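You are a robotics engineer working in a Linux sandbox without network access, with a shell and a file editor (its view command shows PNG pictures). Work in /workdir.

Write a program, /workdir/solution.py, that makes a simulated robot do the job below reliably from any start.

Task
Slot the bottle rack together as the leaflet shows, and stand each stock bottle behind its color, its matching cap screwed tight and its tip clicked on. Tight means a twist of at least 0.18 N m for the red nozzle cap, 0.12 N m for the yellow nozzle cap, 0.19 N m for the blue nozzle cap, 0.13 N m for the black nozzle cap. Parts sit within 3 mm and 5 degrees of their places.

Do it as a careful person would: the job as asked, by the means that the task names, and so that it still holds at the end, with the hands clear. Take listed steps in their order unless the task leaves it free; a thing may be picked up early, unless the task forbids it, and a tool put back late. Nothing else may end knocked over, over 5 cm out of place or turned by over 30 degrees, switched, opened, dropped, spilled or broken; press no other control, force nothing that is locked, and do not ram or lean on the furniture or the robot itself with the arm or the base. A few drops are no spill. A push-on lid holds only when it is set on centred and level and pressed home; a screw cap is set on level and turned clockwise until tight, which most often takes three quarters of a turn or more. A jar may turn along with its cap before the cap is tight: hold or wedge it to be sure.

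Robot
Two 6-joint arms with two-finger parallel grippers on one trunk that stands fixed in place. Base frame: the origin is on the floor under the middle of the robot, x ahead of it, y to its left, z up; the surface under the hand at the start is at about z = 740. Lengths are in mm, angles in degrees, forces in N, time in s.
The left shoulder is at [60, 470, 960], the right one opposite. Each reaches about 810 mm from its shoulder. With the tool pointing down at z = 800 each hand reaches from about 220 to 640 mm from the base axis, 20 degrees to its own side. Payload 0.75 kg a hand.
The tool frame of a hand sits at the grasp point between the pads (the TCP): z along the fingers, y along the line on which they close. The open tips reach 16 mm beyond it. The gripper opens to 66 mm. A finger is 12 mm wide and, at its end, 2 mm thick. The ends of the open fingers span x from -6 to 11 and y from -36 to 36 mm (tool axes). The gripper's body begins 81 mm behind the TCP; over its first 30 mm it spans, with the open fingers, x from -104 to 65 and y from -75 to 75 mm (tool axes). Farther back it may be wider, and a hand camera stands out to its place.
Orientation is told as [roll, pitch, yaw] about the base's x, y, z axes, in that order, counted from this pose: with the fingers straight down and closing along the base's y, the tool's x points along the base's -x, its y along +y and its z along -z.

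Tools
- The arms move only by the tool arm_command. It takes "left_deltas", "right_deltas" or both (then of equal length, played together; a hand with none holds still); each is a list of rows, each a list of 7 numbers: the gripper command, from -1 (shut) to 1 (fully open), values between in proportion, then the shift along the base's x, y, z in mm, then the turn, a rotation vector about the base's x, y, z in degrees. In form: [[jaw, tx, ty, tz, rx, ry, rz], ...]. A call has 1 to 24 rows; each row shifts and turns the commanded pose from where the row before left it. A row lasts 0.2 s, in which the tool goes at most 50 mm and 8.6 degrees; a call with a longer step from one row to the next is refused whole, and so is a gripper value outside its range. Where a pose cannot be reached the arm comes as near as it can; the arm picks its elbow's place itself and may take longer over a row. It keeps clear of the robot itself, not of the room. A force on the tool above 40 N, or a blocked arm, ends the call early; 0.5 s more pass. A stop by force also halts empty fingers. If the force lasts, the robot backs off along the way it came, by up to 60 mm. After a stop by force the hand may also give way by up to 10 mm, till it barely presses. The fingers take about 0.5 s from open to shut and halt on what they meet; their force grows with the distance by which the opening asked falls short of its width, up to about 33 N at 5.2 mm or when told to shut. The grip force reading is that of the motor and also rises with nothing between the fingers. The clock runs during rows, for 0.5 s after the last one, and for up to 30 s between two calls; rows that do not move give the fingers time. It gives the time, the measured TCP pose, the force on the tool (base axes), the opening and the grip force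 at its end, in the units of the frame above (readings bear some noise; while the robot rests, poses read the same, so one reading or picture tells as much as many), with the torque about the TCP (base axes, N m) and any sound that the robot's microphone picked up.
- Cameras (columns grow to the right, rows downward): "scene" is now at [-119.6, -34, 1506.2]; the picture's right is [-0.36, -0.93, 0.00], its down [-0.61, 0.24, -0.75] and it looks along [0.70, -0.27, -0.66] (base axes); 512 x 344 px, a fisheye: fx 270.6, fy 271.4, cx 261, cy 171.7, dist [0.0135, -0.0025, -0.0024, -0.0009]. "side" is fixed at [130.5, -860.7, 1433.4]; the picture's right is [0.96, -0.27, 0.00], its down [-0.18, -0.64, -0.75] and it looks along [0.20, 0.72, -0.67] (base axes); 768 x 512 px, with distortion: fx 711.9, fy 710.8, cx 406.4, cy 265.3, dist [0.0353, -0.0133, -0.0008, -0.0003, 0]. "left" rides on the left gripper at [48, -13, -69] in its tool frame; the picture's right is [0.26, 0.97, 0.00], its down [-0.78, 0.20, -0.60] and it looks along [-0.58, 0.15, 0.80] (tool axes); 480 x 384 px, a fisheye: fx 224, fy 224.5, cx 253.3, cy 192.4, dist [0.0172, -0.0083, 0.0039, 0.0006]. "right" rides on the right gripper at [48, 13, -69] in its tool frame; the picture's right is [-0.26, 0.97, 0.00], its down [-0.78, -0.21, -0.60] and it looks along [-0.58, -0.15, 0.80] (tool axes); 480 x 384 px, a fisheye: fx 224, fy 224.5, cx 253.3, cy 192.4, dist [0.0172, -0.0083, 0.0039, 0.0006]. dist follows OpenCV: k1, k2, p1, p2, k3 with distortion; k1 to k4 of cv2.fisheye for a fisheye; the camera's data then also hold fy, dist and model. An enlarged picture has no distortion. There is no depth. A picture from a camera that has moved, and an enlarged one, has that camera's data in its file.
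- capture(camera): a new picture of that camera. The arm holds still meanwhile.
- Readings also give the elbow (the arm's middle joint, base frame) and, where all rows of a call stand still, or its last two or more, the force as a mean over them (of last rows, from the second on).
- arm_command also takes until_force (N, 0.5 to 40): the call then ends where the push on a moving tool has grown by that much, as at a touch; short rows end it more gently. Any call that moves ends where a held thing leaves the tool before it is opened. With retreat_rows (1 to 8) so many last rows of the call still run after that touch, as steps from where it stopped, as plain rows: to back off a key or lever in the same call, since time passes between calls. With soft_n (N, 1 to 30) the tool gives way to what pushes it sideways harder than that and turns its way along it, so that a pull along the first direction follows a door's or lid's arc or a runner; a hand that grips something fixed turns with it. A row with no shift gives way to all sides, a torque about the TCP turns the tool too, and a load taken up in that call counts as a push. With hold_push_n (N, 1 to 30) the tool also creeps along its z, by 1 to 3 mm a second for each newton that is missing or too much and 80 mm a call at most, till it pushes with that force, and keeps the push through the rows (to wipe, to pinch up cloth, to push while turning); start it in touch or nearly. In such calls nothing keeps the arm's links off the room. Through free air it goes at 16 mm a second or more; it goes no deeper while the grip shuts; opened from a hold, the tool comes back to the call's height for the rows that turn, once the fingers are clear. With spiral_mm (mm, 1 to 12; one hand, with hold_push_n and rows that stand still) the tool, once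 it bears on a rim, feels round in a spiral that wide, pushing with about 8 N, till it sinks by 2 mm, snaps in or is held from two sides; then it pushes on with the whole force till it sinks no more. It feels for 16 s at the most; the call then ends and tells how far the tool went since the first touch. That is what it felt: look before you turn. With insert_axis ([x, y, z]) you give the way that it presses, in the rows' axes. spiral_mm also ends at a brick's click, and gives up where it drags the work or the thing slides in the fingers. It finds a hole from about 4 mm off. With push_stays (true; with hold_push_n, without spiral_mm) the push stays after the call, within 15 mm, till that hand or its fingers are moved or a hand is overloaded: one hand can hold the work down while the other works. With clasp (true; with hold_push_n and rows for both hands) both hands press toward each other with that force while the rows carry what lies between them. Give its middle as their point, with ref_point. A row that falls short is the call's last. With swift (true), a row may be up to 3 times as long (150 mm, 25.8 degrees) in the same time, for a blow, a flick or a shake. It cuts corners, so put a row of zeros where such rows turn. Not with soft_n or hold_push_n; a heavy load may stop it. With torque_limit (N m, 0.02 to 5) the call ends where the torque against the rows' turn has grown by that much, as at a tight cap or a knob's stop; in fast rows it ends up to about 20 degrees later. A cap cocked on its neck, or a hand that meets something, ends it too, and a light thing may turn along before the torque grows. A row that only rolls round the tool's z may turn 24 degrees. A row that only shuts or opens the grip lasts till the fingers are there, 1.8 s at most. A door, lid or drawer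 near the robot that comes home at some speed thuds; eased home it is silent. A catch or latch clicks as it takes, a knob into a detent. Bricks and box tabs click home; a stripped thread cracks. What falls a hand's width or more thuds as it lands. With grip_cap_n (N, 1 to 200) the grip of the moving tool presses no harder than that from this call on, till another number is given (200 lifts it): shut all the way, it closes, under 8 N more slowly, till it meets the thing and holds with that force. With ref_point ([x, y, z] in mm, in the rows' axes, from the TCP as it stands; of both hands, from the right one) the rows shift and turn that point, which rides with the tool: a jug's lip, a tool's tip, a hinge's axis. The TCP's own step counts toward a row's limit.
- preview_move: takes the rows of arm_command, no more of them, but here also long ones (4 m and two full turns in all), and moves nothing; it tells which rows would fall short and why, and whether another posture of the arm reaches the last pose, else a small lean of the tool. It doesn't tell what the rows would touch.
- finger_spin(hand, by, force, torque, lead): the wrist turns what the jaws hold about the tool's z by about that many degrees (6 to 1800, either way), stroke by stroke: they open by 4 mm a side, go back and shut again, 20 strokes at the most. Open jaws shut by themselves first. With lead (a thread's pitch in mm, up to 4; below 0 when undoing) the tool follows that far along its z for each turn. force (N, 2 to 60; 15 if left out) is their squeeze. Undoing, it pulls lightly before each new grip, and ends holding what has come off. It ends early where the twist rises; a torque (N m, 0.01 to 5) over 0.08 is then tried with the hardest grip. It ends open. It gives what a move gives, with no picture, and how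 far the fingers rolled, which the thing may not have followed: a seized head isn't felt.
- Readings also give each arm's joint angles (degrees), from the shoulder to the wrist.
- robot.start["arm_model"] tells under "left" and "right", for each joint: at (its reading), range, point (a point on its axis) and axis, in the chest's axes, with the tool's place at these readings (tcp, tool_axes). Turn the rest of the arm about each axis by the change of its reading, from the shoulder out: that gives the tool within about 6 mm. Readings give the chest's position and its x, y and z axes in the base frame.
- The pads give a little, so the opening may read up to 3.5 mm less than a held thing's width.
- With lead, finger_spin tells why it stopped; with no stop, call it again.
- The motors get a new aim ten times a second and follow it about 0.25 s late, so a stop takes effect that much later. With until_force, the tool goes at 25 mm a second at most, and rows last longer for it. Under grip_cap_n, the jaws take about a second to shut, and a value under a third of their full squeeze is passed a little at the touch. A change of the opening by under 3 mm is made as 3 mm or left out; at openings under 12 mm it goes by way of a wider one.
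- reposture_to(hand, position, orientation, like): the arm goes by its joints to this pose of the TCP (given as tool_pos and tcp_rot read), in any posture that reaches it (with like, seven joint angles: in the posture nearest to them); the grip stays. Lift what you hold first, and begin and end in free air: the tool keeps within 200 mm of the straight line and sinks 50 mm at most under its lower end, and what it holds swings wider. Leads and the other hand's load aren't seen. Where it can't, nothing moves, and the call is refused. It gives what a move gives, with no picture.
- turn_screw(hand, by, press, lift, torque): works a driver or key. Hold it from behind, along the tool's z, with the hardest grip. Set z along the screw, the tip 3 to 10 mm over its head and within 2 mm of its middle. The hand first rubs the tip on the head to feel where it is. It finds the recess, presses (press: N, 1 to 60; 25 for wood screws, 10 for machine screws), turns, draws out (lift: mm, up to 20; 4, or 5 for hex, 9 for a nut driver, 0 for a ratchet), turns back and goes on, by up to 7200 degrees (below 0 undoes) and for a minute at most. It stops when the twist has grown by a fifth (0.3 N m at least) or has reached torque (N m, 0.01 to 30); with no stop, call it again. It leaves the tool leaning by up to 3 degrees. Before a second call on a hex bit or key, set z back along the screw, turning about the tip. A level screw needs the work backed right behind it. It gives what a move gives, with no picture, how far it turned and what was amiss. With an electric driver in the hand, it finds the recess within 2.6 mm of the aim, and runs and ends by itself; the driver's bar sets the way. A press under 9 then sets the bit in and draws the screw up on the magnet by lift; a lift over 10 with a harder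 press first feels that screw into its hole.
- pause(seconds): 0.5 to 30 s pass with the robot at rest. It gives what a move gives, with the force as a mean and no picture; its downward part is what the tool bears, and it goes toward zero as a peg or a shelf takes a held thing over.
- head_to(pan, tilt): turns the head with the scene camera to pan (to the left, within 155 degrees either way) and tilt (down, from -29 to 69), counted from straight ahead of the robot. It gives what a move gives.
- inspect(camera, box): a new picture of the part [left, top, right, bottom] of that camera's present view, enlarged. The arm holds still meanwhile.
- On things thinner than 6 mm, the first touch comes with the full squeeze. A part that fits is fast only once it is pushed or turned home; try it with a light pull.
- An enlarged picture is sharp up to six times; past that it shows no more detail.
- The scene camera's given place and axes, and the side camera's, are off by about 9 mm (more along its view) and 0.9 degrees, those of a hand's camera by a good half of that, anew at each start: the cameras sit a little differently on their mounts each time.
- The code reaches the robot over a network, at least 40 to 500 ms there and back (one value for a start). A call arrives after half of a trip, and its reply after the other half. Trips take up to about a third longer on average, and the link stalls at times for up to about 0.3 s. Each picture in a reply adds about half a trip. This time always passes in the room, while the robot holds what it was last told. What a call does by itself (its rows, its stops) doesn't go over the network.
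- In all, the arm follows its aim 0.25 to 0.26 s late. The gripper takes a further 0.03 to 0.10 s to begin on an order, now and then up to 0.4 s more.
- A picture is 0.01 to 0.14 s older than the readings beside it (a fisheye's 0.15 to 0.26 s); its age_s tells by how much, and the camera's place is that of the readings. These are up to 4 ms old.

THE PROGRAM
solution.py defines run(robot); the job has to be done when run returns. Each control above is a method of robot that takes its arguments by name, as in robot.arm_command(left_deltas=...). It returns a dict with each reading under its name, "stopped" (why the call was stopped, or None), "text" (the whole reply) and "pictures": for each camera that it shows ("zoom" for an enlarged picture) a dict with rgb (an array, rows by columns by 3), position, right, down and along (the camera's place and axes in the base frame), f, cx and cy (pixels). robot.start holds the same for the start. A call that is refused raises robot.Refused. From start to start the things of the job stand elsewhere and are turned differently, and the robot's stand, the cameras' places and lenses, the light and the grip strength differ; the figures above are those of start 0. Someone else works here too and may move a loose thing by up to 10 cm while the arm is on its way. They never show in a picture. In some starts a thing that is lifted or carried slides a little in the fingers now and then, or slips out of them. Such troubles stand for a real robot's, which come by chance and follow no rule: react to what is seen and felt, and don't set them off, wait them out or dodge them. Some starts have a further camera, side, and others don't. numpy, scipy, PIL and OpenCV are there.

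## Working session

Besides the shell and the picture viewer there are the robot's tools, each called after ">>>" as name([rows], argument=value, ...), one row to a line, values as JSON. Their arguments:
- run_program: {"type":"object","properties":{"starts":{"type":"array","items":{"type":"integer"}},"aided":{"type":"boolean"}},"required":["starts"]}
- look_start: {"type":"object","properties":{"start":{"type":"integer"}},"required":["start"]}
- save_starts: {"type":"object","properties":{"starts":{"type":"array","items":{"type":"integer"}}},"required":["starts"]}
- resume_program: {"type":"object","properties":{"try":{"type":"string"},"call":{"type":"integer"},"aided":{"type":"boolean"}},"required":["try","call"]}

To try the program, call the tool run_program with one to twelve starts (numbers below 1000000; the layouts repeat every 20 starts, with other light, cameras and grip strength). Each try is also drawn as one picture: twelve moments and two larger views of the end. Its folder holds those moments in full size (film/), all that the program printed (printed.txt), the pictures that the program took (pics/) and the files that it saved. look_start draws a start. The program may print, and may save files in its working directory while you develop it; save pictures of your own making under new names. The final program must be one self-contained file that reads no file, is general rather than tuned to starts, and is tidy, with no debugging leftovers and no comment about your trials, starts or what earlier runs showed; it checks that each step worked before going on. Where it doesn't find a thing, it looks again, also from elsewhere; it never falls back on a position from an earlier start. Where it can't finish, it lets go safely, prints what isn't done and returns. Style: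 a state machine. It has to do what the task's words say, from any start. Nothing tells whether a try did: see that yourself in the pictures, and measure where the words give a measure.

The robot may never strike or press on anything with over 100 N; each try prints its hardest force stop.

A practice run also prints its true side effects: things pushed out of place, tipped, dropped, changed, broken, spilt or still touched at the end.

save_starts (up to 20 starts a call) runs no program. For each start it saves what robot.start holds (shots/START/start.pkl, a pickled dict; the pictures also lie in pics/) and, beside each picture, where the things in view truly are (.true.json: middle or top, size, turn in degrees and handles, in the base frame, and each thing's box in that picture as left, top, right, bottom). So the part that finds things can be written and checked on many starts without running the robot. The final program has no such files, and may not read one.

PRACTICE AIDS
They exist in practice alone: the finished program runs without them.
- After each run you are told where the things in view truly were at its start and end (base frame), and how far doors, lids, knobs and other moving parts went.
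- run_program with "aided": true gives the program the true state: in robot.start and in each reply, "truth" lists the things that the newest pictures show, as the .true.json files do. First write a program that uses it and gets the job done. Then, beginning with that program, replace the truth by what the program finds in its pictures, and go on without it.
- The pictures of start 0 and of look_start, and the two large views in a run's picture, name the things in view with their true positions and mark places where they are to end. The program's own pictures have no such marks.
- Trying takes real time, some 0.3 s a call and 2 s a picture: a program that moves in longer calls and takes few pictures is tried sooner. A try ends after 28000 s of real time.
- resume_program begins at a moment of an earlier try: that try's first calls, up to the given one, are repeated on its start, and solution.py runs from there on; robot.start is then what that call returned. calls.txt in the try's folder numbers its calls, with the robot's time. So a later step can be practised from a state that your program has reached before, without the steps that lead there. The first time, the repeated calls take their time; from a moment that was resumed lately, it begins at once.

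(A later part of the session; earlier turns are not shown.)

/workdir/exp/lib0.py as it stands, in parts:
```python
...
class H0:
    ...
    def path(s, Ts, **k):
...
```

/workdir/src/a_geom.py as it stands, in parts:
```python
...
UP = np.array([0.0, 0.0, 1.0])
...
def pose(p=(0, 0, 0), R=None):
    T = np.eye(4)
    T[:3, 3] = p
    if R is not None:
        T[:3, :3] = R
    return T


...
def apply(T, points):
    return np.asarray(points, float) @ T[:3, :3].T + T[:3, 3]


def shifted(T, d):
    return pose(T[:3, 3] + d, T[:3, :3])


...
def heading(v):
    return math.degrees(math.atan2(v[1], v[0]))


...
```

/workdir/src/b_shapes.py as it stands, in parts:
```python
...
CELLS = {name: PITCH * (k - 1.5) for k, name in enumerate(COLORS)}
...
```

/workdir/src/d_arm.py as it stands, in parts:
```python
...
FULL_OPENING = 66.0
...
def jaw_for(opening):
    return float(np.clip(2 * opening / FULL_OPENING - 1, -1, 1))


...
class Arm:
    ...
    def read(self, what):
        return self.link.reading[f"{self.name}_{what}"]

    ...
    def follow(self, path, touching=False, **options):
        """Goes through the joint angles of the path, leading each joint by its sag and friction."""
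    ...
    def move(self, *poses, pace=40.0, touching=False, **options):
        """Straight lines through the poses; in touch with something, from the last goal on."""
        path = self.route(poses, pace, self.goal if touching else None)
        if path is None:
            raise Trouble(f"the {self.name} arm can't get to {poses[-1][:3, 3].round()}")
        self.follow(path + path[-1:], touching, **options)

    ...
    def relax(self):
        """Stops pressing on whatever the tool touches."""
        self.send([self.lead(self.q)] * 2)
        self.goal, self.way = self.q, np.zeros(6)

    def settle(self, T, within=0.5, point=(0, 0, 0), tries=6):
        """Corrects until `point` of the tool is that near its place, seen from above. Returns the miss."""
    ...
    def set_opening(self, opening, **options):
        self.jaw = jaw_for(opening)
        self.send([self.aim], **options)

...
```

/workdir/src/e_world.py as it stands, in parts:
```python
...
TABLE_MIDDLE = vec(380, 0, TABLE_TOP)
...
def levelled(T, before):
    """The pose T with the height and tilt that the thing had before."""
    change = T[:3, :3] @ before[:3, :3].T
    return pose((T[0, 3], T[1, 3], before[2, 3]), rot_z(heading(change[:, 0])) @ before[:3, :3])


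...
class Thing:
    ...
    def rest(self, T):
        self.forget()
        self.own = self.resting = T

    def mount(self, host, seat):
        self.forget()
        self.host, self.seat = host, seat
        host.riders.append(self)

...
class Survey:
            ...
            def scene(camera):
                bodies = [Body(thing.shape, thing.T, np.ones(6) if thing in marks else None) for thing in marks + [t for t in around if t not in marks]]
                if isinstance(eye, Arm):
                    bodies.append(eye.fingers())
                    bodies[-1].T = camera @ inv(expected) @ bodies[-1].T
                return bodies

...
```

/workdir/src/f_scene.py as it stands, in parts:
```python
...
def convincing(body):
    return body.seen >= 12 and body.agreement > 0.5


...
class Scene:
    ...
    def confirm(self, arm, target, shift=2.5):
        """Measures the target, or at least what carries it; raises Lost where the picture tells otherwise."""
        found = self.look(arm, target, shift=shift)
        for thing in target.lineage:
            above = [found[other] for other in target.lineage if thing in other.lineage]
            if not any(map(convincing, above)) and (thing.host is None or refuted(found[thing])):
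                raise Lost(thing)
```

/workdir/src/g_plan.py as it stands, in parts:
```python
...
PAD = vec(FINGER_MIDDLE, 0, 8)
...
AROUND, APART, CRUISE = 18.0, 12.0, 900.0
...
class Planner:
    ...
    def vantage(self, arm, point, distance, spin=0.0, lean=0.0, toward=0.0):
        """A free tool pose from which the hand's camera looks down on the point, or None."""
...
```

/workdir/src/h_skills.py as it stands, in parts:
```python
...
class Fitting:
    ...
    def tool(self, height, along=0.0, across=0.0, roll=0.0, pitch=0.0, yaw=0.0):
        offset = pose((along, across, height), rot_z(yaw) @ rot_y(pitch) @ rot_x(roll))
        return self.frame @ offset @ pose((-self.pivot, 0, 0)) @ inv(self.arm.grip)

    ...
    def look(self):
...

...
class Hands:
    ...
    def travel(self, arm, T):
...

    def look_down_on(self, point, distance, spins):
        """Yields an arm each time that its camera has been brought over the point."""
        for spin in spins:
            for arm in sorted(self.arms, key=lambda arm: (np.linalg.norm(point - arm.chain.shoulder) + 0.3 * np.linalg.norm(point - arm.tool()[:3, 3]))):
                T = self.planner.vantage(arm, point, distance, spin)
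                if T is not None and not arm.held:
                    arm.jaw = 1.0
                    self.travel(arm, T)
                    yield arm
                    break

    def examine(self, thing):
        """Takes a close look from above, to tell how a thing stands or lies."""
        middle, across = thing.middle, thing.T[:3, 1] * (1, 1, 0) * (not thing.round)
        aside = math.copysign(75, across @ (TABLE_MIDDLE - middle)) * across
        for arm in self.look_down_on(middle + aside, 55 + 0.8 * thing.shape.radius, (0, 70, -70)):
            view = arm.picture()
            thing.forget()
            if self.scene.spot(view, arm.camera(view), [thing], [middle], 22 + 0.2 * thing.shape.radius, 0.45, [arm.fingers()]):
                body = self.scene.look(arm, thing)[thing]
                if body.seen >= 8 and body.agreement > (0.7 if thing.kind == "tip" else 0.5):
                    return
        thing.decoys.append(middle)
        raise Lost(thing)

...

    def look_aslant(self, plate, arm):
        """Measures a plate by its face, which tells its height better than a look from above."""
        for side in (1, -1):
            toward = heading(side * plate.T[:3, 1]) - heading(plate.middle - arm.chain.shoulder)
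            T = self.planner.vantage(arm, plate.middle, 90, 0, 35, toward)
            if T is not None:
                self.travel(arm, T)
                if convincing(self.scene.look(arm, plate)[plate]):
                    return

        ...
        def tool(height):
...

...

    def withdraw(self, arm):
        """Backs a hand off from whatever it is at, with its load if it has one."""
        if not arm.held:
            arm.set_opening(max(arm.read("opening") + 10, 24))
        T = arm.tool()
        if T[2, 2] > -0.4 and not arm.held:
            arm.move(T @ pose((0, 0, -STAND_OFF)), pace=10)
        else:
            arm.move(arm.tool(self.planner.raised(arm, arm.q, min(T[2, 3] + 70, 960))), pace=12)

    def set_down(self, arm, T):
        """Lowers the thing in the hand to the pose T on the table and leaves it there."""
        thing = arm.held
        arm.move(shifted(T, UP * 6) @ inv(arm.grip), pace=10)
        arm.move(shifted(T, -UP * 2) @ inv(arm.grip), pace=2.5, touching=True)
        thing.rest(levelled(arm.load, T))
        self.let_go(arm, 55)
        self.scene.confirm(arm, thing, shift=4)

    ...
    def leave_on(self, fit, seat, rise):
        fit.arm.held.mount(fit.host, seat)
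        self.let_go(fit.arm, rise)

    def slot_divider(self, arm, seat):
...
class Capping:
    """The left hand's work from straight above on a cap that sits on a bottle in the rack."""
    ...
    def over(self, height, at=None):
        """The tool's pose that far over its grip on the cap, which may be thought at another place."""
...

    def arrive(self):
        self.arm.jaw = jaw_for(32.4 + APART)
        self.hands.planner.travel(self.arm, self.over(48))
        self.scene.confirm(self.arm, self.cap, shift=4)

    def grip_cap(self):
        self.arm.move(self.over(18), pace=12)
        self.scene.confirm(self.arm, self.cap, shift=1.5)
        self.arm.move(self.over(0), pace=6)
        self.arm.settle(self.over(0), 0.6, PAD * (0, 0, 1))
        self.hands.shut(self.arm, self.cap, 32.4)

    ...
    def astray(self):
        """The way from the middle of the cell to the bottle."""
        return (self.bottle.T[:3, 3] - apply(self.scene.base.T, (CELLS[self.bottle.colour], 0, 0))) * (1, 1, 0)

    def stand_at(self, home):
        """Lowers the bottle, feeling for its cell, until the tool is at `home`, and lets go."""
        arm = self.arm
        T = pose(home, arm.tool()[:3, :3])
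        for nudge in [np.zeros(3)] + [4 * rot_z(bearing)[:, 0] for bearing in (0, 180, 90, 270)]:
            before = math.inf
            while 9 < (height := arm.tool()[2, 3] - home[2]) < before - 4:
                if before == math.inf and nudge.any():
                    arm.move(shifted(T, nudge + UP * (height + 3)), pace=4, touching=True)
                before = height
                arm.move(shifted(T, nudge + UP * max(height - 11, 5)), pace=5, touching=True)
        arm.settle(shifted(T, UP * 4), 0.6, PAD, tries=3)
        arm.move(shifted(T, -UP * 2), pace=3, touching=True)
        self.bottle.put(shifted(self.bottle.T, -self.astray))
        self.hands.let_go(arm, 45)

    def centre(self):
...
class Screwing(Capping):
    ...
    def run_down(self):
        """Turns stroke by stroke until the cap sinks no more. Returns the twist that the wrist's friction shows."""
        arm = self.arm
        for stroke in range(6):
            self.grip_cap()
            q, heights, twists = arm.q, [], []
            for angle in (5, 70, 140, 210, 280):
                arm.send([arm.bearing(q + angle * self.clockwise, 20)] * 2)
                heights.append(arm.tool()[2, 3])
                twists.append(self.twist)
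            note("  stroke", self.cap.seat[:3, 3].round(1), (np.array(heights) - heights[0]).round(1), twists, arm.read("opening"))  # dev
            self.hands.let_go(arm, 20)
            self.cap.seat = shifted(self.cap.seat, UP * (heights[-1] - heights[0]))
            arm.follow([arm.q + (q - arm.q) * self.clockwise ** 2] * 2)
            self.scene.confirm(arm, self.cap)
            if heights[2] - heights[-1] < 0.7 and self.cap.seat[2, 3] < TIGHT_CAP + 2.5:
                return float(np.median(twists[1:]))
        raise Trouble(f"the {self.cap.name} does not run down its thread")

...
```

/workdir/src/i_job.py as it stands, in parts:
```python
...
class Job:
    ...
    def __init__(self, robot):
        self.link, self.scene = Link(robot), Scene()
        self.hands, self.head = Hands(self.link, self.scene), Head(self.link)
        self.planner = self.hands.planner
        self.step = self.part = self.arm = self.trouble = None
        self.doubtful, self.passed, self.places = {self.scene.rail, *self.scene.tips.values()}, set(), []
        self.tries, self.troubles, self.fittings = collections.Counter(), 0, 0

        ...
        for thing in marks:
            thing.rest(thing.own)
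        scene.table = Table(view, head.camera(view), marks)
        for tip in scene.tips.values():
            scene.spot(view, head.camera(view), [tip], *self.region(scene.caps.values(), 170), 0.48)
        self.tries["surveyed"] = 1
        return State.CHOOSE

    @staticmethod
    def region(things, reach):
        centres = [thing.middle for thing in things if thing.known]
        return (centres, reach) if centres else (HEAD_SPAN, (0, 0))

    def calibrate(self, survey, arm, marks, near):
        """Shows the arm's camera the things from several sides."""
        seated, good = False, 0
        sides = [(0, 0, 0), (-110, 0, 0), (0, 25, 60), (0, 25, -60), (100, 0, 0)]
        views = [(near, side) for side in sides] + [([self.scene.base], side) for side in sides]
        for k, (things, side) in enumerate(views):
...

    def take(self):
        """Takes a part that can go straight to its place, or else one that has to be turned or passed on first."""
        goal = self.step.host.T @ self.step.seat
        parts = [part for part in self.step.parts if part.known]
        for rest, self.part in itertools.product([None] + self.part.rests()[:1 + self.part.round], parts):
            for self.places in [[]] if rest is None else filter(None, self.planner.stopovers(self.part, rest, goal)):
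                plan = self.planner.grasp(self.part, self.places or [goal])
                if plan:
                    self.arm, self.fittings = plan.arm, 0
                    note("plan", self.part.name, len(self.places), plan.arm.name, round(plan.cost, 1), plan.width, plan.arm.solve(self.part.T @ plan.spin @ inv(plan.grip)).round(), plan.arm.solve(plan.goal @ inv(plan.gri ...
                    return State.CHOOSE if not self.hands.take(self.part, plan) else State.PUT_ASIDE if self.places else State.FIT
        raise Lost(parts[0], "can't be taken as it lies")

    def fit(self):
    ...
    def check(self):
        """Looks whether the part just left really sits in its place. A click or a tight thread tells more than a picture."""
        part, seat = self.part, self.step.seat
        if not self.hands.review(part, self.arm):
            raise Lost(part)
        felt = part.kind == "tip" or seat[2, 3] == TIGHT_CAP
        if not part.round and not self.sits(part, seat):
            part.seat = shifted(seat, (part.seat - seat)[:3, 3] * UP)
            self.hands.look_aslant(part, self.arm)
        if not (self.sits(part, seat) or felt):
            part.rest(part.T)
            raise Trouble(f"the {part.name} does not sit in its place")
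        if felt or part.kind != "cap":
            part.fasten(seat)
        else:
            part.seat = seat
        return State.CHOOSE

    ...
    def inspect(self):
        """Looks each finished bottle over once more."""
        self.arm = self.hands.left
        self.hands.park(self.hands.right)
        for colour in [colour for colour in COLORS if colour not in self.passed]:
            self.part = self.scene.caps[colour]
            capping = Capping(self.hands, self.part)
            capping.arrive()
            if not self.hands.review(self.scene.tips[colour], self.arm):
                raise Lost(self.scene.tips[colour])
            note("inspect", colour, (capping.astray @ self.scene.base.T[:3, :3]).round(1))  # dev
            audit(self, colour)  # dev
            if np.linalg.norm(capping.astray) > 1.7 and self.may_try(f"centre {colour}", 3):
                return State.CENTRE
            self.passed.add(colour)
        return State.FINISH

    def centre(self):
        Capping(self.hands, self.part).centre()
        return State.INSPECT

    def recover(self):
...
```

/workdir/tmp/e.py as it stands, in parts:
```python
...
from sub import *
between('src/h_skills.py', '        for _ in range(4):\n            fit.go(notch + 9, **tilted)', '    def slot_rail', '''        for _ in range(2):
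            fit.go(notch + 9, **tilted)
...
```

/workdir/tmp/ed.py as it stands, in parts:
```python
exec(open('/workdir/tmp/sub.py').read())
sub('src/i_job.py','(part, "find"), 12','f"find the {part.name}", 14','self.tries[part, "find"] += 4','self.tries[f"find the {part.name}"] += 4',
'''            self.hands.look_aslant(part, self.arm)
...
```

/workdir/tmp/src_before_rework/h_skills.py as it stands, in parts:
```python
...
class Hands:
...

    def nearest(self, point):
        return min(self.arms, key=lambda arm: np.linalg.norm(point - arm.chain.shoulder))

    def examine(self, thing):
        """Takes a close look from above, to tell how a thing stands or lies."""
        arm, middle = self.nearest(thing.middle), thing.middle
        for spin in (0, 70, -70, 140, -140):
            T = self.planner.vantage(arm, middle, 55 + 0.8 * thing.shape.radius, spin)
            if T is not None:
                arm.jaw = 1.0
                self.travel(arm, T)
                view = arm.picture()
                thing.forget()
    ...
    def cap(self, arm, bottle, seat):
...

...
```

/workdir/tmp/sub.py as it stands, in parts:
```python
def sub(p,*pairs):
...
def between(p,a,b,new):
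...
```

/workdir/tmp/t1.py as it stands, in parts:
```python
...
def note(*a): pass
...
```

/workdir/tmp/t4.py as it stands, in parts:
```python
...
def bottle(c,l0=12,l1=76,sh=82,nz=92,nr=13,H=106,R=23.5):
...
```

View /workdir/tmp/s1.png

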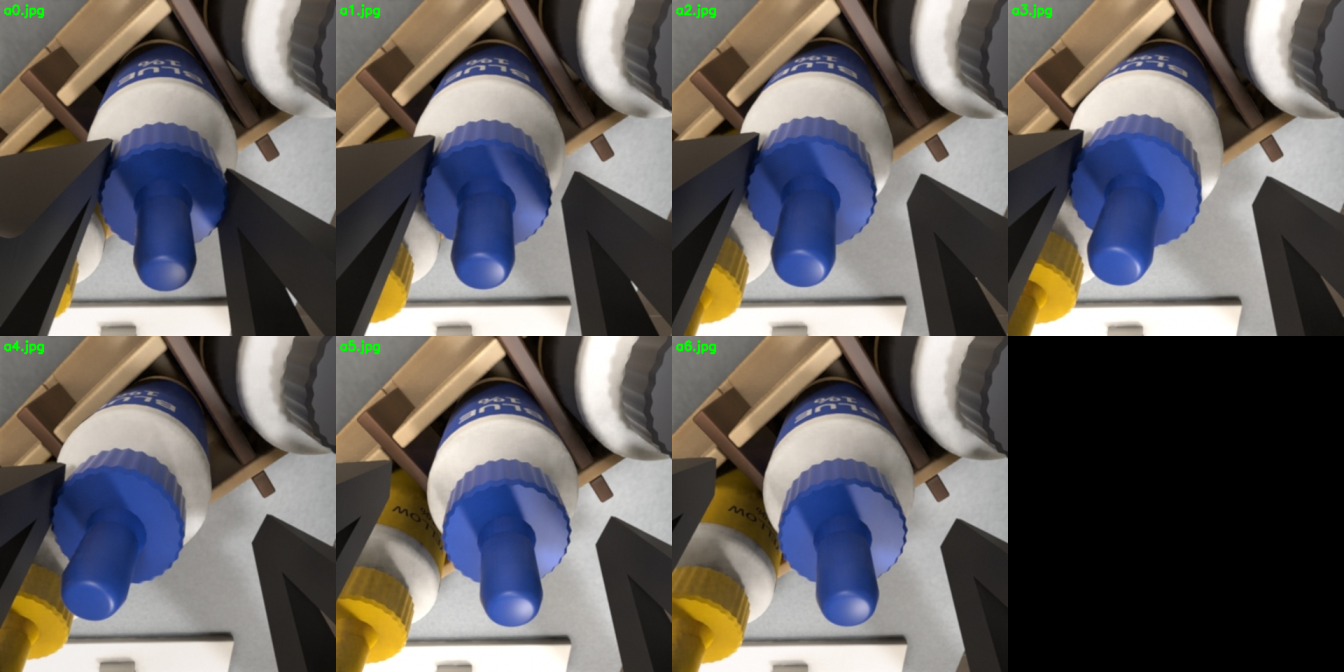

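```bash
cd /workdir && cat > tmp/p1.py <<'EOF'
import sys; sys.path.insert(0, 'tmp')
from sub import *
sub('src/h_skills.py',
'''    def examine(self, thing):
        """Takes a close look from above, to tell how a thing stands or lies."""
        middle, across = thing.middle, thing.T[:3, 1] * (1, 1, 0) * (not thing.round)
        aside = math.copysign(75, across @ (TABLE_MIDDLE - middle)) * across
        for arm in self.look_down_on(middle + aside, 55 + 0.8 * thing.shape.radius, (0, 70, -70)):
''',
'''    def look_aslant(self, plate, distance):
        """Yields an arm each time that its camera has been brought before a face of the upright plate, the front first."""
        middle, back = plate.middle, plate.T[:3, 1]
        for side in (1, -1):
            for arm, spin, lean in itertools.product(self.nearest(middle), (0, 180, 60, -60), (40, 30)):
                toward = heading(side * back) - heading(middle - arm.chain.shoulder)
                T = self.planner.vantage(arm, middle, distance, toward + spin, lean, toward)
                if T is not None:
                    yield self.point_camera(arm, T)
                    break

    def examine(self, thing):
        """Takes a close look, to tell how a thing stands or lies."""
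        middle, distance = thing.middle, 55 + 0.7 * thing.shape.radius
        aslant = self.look_aslant(thing, distance) if thing.stands and not thing.round else ()
        for arm in itertools.chain(aslant, self.look_down_on(middle, distance, (0, 70, -70))):
''',
'''        for spin in spins:
            for arm in sorted(self.arms, key=lambda arm: (np.linalg.norm(point - arm.chain.shoulder) + 0.3 * np.linalg.norm(point - arm.tool()[:3, 3]))):
                T = self.planner.vantage(arm, point, distance, spin)
                if T is not None and not arm.held:
                    arm.jaw = 1.0
                    self.travel(arm, T)
                    yield arm
                    break
''',
'''        for spin in spins:
            for arm in self.nearest(point):
                T = self.planner.vantage(arm, point, distance, spin)
                if T is not None:
                    yield self.point_camera(arm, T)
                    break
''',
'''    def look_down_on(self, point, distance, spins):
''',
'''    def nearest(self, point):
        """The arms with an empty hand, the handier for that point first."""
        free = [arm for arm in self.arms if not arm.held]
        return sorted(free, key=lambda arm: math.dist(point, arm.chain.shoulder) + 0.3 * math.dist(point, arm.tool()[:3, 3]))

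    def point_camera(self, arm, T):
        arm.jaw = 1.0
        self.travel(arm, T)
        return arm

    def look_down_on(self, point, distance, spins):
''')
between('src/h_skills.py', '''    def look_aslant(self, plate, arm):
''', '''    def take(self''', '''    def measure_height(self, plate):
        """Measures a plate by its face, which tells its height better than a look from above."""
        any(convincing(self.scene.look(arm, plate)[plate]) for arm in self.look_aslant(plate, 90))

''')
between('src/h_skills.py', '''    @staticmethod
    def let_go(arm, rise):
''', '''    def withdraw''', '''    def let_go(self, arm, rise, topping=None):
        """Opens and rises. A cap or tip may cling to one finger and take its bottle along; the hand then
        goes down again and opens wide, so that the cell strips it off."""
        arm.relax()
        arm.set_opening(arm.width + APART)
        arm.held, low = None, arm.tool()
        arm.move(shifted(low, UP * 20), pace=7)
        for sway in (0, 5, 9) if topping else ():
            if convincing(self.scene.look(arm, topping)[topping]):
                break
            note("  clings", topping.name)  # dev
            arm.move(low, pace=4, touching=True)
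            arm.set_opening(FULL_OPENING)
            arm.move(low @ pose((0, sway, 0)), low @ pose((0, -sway, 0)), low, shifted(low, UP * 20), pace=5)
        if rise > 20:
            arm.move(shifted(arm.tool(), UP * (rise - 20)), pace=20)

''')
sub('src/h_skills.py',
'''        fit.arm.held.mount(fit.host, seat)
        self.let_go(fit.arm, rise)
''', '''        thing = fit.arm.held
        thing.mount(fit.host, seat)
        self.let_go(fit.arm, rise, thing if fit.host.round else None)
''',
'''        self.hands.let_go(arm, 45)
''', '''        self.hands.let_go(arm, 45, self.cap)
''',
'''            self.hands.let_go(arm, 20)
            self.cap.seat = shifted(self.cap.seat, UP * (heights[-1] - heights[0]))
            arm.follow([arm.q + (q - arm.q) * self.clockwise ** 2] * 2)
            self.scene.confirm(arm, self.cap)
''', '''            self.cap.seat = shifted(self.cap.seat, UP * (heights[-1] - heights[0]))
            self.hands.let_go(arm, 20, self.cap)
            arm.follow([arm.q + (q - arm.q) * self.clockwise ** 2] * 2)
''',
'''        self.arm.move(self.over(18), pace=12)
''', '''        self.arm.jaw = jaw_for(32.4 + APART)
        self.arm.move(self.over(18), pace=12)
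''')
sub('src/i_job.py', "self.hands.look_aslant(part, self.arm)", "self.hands.measure_height(part)",
    "np.linalg.norm(capping.astray) > 1.7", "np.linalg.norm(capping.astray) > 2.0")
EOF
python3 tmp/p1.py; cat tmp/sub.py; grep -h "inspect\|TRUE" runs/034_*/log.txt | awk '{$1="";$2="";print}' | paste - - | head -60
```

```text
def sub(p,*pairs):
    p='/workdir/'+p; s=open(p).read()
    for a,b in zip(pairs[::2],pairs[1::2]):
        assert a in s,(p,a); s=s.replace(a,b)
    open(p,'w').write(s)
def between(p,a,b,new):
    p='/workdir/'+p; s=open(p).read(); i=s.index(a); j=s.index(b,i) if b else len(s); open(p,'w').write(s[:i]+new+s[j:])
  inspect red [0.7 1.7 0. ]	  TRUE red [0.4 2.5 0. ]
  inspect red [-0.3 -1.8 -0. ]	  TRUE red [-0.5 -2.5 0. ]
  inspect red [-1.7 1.4 0. ]	  TRUE red [-2.6 2.5 0. ]
  inspect red [ 1.3 -0.8 0. ]	  TRUE red [ 1.5 -1.5 0. ]
  inspect yellow [0.3 1.7 0. ]	  TRUE yellow [0.5 2.5 0. ]
  inspect yellow [-1.6 -1.1 -0. ]	  TRUE yellow [-1.5 -2.5 0. ]
  inspect yellow [0.5 1.1 0. ]	  TRUE yellow [0.5 0.5 0. ]
  inspect blue [-0.9 2.1 -0. ]	  TRUE blue [-0.5 1.5 0. ]
  inspect blue [-1.8 -0.6 -0. ]	  TRUE blue [-1.5 -0.5 0. ]
  inspect blue [ 0.2 -0.3 -0. ]	  TRUE blue [ 0.5 -0.5 0. ]
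  inspect black [-1.4 2.4 -0. ]	  TRUE black [-0.5 2.5 0. ]
  inspect black [-0.4 0.6 -0. ]	  TRUE black [0.5 0.5 0. ]
  inspect red [-0.8 2.4 0. ]	  TRUE red [-1. 2.5 0. ]
  inspect red [-2.3 0.1 -0. ]	  TRUE red [-2.5 -0.8 0. ]
  inspect red [-0.9 0.8 0. ]	  TRUE red [-0.6 0.5 0. ]
  inspect yellow [-0.8 2.7 0. ]	  TRUE yellow [-0.1 1.5 0. ]
  inspect yellow [-0.3 -0.8 -0. ]	  TRUE yellow [-0.6 -1.6 0. ]
  inspect blue [-0.6 -0.3 -0. ]	  TRUE blue [ 0.1 -1.5 0. ]
  inspect black [-2. 1.6 0. ]	  TRUE black [-1.5 0.1 0. ]
  inspect black [ 0.5 -1.4 -0. ]	  TRUE black [ 1. -2.5 0. ]
  inspect red [ 1.1 2.6 -0. ]	  TRUE red [0.7 1.2 0. ]
  inspect red [-0.8 0.1 -0. ]	  TRUE red [-0.3 -0.8 0. ]
  inspect yellow [-0.5 1.1 -0. ]	  TRUE yellow [-0.7 0.5 0. ]
  inspect blue [ 2.3 1.4 -0. ]	  TRUE blue [2.3 0.7 0. ]
  inspect blue [-1.1 -1.1 0. ]	  TRUE blue [-0.9 -1.7 0. ]
  inspect black [-1. 0.9 0. ]	  TRUE black [-1.1 1. 0. ]
  inspect red [0.7 2.7 0. ]	  TRUE red [1.7 3.3 0. ]
  inspect red [-2.3 1.2 0. ]	  TRUE red [-2.2 1.8 0. ]
  inspect red [-2.2 2.2 -0. ]	  TRUE red [-2.2 1.8 0. ]
  inspect red [-2.5 0.7 -0. ]	  TRUE red [-2.1 0.9 0. ]
  inspect yellow [0.7 1.4 0. ]	  TRUE yellow [1.2 1.2 0. ]
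  inspect blue [-1.4 1.6 0. ]	  TRUE blue [-0.4 0.9 0. ]
  inspect blue [-0.6 -1.1 -0. ]	  TRUE blue [-0.1 -2. 0. ]
  inspect black [0.2 1.4 0. ]	  TRUE black [0.9 1. 0. ]
  inspect red [-1. 2.2 0. ]	  TRUE red [-1.3 1.4 0. ]
  inspect red [ 0.7 -1. -0. ]	  TRUE red [ 1.2 -2.3 0. ]
  inspect yellow [-0.1 0. -0. ]	  TRUE yellow [ 0.3 -0.4 0. ]
  inspect blue [-1.2 -0.9 -0. ]	  TRUE blue [-1.1 -1.7 0. ]
  inspect black [1.5 0.2 0. ]	  TRUE black [ 1.2 -0.4 0. ]
  inspect red [1.4 2.5 0. ]	  TRUE red [0.1 2.5 0. ]
  inspect red [-0.4 2.3 -0. ]	  TRUE red [-1.3 2.3 0. ]
  inspect red [-1.2 1.6 0. ]	  TRUE red [-1.9 1.6 0. ]
  inspect red [-1. 1.1 0. ]	  TRUE red [-1.9 1.6 0. ]
  inspect yellow [-1.3 1.9 0. ]	  TRUE yellow [-1.5 1.6 0. ]
  inspect yellow [-1.2 -1.9 0. ]	  TRUE yellow [-1.1 -2.6 0. ]
  inspect yellow [-1.4 0.3 0. ]	  TRUE yellow [-1.3 0.2 0. ]
  inspect blue [-1.1 2.2 0. ]	  TRUE blue [-1. 1.7 0. ]
  inspect blue [-1.2 0.1 0. ]	  TRUE blue [-1.5 -0.5 0. ]
  inspect black [-1.5 1.6 0. ]	  TRUE black [-1.8 0.2 0. ]
  inspect black [ 0.6 2.4 -0. ]	  TRUE black [-0.5 1.8 0. ]
  inspect black [ 0.4 -0.6 -0. ]	  TRUE black [ 0.5 -1.7 0. ]
  inspect red [ 0.1 -1.2 -0. ]	  TRUE red [-0.1 -1.9 0. ]
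  inspect yellow [-1.1 0.9 0. ]	  TRUE yellow [-1.9 0.8 0. ]
  inspect blue [-1.8 2.7 0. ]	  TRUE blue [-1.6 2.8 0. ]
  inspect blue [-0.7 0.2 -0. ]	  TRUE blue [-0.2 -0.1 0. ]
  inspect black [0.5 0.5 0. ]	  TRUE black [ 0.3 -0.1 0. ]
  inspect red [ 0.7 -0.2 0. ]	  TRUE red [ 1.5 -0.1 0. ]
  inspect yellow [-0.3 -1.3 -0. ]	  TRUE yellow [ 0.4 -1.4 0. ]
  inspect blue [-1.9 2.3 0. ]	  TRUE blue [-1.5 2.2 0. ]
  inspect blue [-0.4 0.3 0. ]	  TRUE blue [-0.1 -0.6 0. ]
```

```bash
cd /workdir && cat > tmp/insp.py <<'EOF'
import sys, re, glob, numpy as np
rows=[]; finals=[]
for f in sorted(sum((glob.glob(f'runs/{r}_*/log.txt') for r in sys.argv[1:]), [])):
    L=open(f).read().split('\n'); last={}; n=0
    for a,b in zip(L,L[1:]):
        if ' inspect ' in a and ' TRUE ' in b:
            v=lambda s: np.array(re.findall(r'\[([^\]]*)\]',s)[-1].split(),float)[:2]
            rows.append(np.r_[v(a),v(b)]); last[a.split()[3]]=v(b)
    n=sum('STATE CENTRE' in l for l in L)
    print(f.split('/')[1], 'centrings',n,'final true', [round(float(np.hypot(*x)),1) for x in last.values()])
r=np.array(rows); d=r[:,:2]-r[:,2:]
print(len(r),'bias',d.mean(0).round(2),'sd',d.std(0).round(2),'slope',[round(np.polyfit(r[:,2+k],r[:,k],1)[0],2) for k in (0,1)])
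EOF
python3 tmp/insp.py 034 033 032
```

```text
032_start199 centrings 0 final true []
033_start199 centrings 0 final true []
034_start200 centrings 8 final true [2.1, 0.7, 0.7, 0.7]
034_start201 centrings 4 final true [0.8, 1.7, 1.5, 2.7]
034_start203 centrings 0 final true []
034_start204 centrings 2 final true [0.9, 0.9, 1.9, 1.5]
034_start206 centrings 4 final true [2.3, 1.7, 2.0, 1.3]
034_start207 centrings 1 final true [2.6, 0.5, 2.0, 1.3]
034_start208 centrings 8 final true [2.5, 1.3, 1.6, 1.8]
034_start210 centrings 1 final true [1.9, 2.1, 0.2, 0.3]
034_start212 centrings 4 final true [1.5, 1.5, 0.6, 0.6]
034_start213 centrings 2 final true [0.1, 1.2, 0.7, 1.0]
034_start214 centrings 5 final true [2.5, 2.0, 2.5, 1.9]
034_start217 centrings 3 final true [1.4, 0.7, 2.5]
84 bias [-0.03  0.45] sd [0.49 0.56] slope [np.float64(0.84), np.float64(0.8)]
```

```bash
cd /workdir && cat > tmp/p1.py <<'EOF'
import sys; sys.path.insert(0, 'tmp')
from sub import *
sub('src/h_skills.py',
'''        arm.settle(shifted(T, UP * 4), 0.6, PAD, tries=3)
        arm.move(shifted(T, -UP * 2), pace=3, touching=True)
''', '''        arm.settle(shifted(T, UP * 2), 0.5, PAD)
''',
'''    def centre(self):
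        self.grip_cap()
        home = self.arm.tool()[:3, 3] - self.astray
''', '''    def centre(self, overshoot):
        """Lifts the bottle a little and stands it in the middle of its cell, allowing for how the hand tends to miss."""
        self.grip_cap()
        home = self.arm.tool()[:3, 3] - self.astray - overshoot
''',
'''        """The way from the middle of the cell to the bottle."""
        return (self.bottle.T[:3, 3] - apply(self.scene.base.T, (CELLS[self.bottle.colour], 0, 0))) * (1, 1, 0)
''', '''        """The way from the middle of the cell to the bottle, which from the rail's side looks a little farther than it is."""
        return (self.bottle.T[:3, 3] - apply(self.scene.base.T, (CELLS[self.bottle.colour], 0.4, 0))) * (1, 1, 0)
''',
'''        arm.relax()
        arm.set_opening(arm.width + APART)
        arm.held, low''', '''        arm.set_opening(arm.width + APART)
        arm.held, low''',
'''        thing.rest(levelled(arm.load, T))
''', '''        thing.rest(levelled(arm.load, T))
        arm.relax()
''',
'''        thing.mount(fit.host, seat)
''', '''        thing.mount(fit.host, seat)
        fit.arm.relax()
''',
'''            self.hands.let_go(arm, 20, self.cap)
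''', '''            arm.relax()
            self.hands.let_go(arm, 20, self.cap)
''')
sub('src/i_job.py', "np.linalg.norm(capping.astray) > 2.0", "np.linalg.norm(capping.astray) > 1.7",
'''        Capping(self.hands, self.part).centre()
''', '''        capping = Capping(self.hands, self.part)
        capping.centre(self.overshoot)
        self.overshoot = self.overshoot + 0.5 * capping.astray
''',
"self.tries, self.troubles, self.fittings = collections.Counter(), 0, 0",
"self.tries, self.troubles, self.fittings, self.overshoot = collections.Counter(), 0, 0, np.zeros(3)",
'f"centre {colour}", 3', 'f"centre {colour}", 4')
EOF
python3 tmp/p1.py; grep -n "let_go" src/*.py; for r in 203 200 213 212; do grep -n "STATE RECOVER" runs/034_start$r/log.txt | cut -c1-160 | sed "s/^/$r /"; done; grep -n "EXAMINE" runs/034_start20[08]/log.txt | head -3;  grep -n "EXAMINE" runs/034_start208/log.txt | head -3
```

```text
src/h_skills.py:191:    def let_go(self, arm, rise, topping=None):
src/h_skills.py:224:        self.let_go(arm, 55)
src/h_skills.py:259:        self.let_go(fit.arm, rise, thing if fit.host.round else None)
src/h_skills.py:405:        self.hands.let_go(arm, 45, self.cap)
src/h_skills.py:459:            self.hands.let_go(arm, 20, self.cap)
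203 359:[385 628] STATE RECOVER slot in the rail the rail's notches do not catch the dividers
203 557:[657 1003] STATE RECOVER set the blue cap on the blue cap is not where it was
203 569:[676 1042] STATE RECOVER set the blue cap on the blue cap is not where it was
203 583:[696 1071] STATE RECOVER set the blue cap on the base is not where it was
203 587:[703 1089] STATE RECOVER set the blue cap on the right arm was stopped: stopped in row 4 (right hand): the force on the tool passed its limit at 40 N (the r
203 590:[708 1101] STATE RECOVER set the blue cap on the blue bottle is not where it was
203 594:[720 1123] STATE RECOVER set the blue cap on the blue cap is not where it was
203 608:[740 1153] STATE RECOVER set the blue cap on the blue bottle is not where it was
203 612:[751 1174] STATE RECOVER set the blue cap on the blue cap is not where it was
203 623:[763 1189] STATE RECOVER set the blue cap on the blue cap is not where it was
203 634:[775 1201] STATE RECOVER set the blue cap on the blue cap is not where it was
203 645:[787 1214] STATE RECOVER set the blue cap on the blue cap is not where it was
203 657:[803 1232] STATE RECOVER set the blue cap on the fingers did not close on the blue cap
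203 663:[810 1240] STATE RECOVER set the blue cap on the blue cap is not where it was
203 674:[822 1254] STATE RECOVER set the blue cap on the blue cap is not where it was
203 686:[838 1273] STATE RECOVER set the blue cap on the fingers did not close on the blue cap
203 695:[853 1292] STATE RECOVER set the blue cap on the blue bottle is not where it was
200 676:[989 1519] STATE RECOVER click the black tip on the right hand is held up by something
213 636:[982 1438] STATE RECOVER click the blue tip on the blue tip does not go into its place
213 675:[1031 1500] STATE RECOVER click the blue tip on the blue tip does not go into its place
213 710:[1093 1572] STATE RECOVER click the blue tip on the blue tip does not go into its place
212 170:[200 411] STATE RECOVER slot in divider 3 the divider does not enter its slot
212 709:[1041 1893] STATE RECOVER click the black tip on the blue bottle is not where it was
runs/034_start200/log.txt:220:[240 411] STATE EXAMINE slot in the rail 
runs/034_start200/log.txt:596:[883 1357] STATE EXAMINE click the red tip on 
runs/034_start200/log.txt:621:[918 1411] STATE EXAMINE click the yellow tip on 
244:[307 580] STATE EXAMINE slot in the rail 
622:[979 1707] STATE EXAMINE click the red tip on 
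647:[1015 1774] STATE EXAMINE click the yellow tip on 
```

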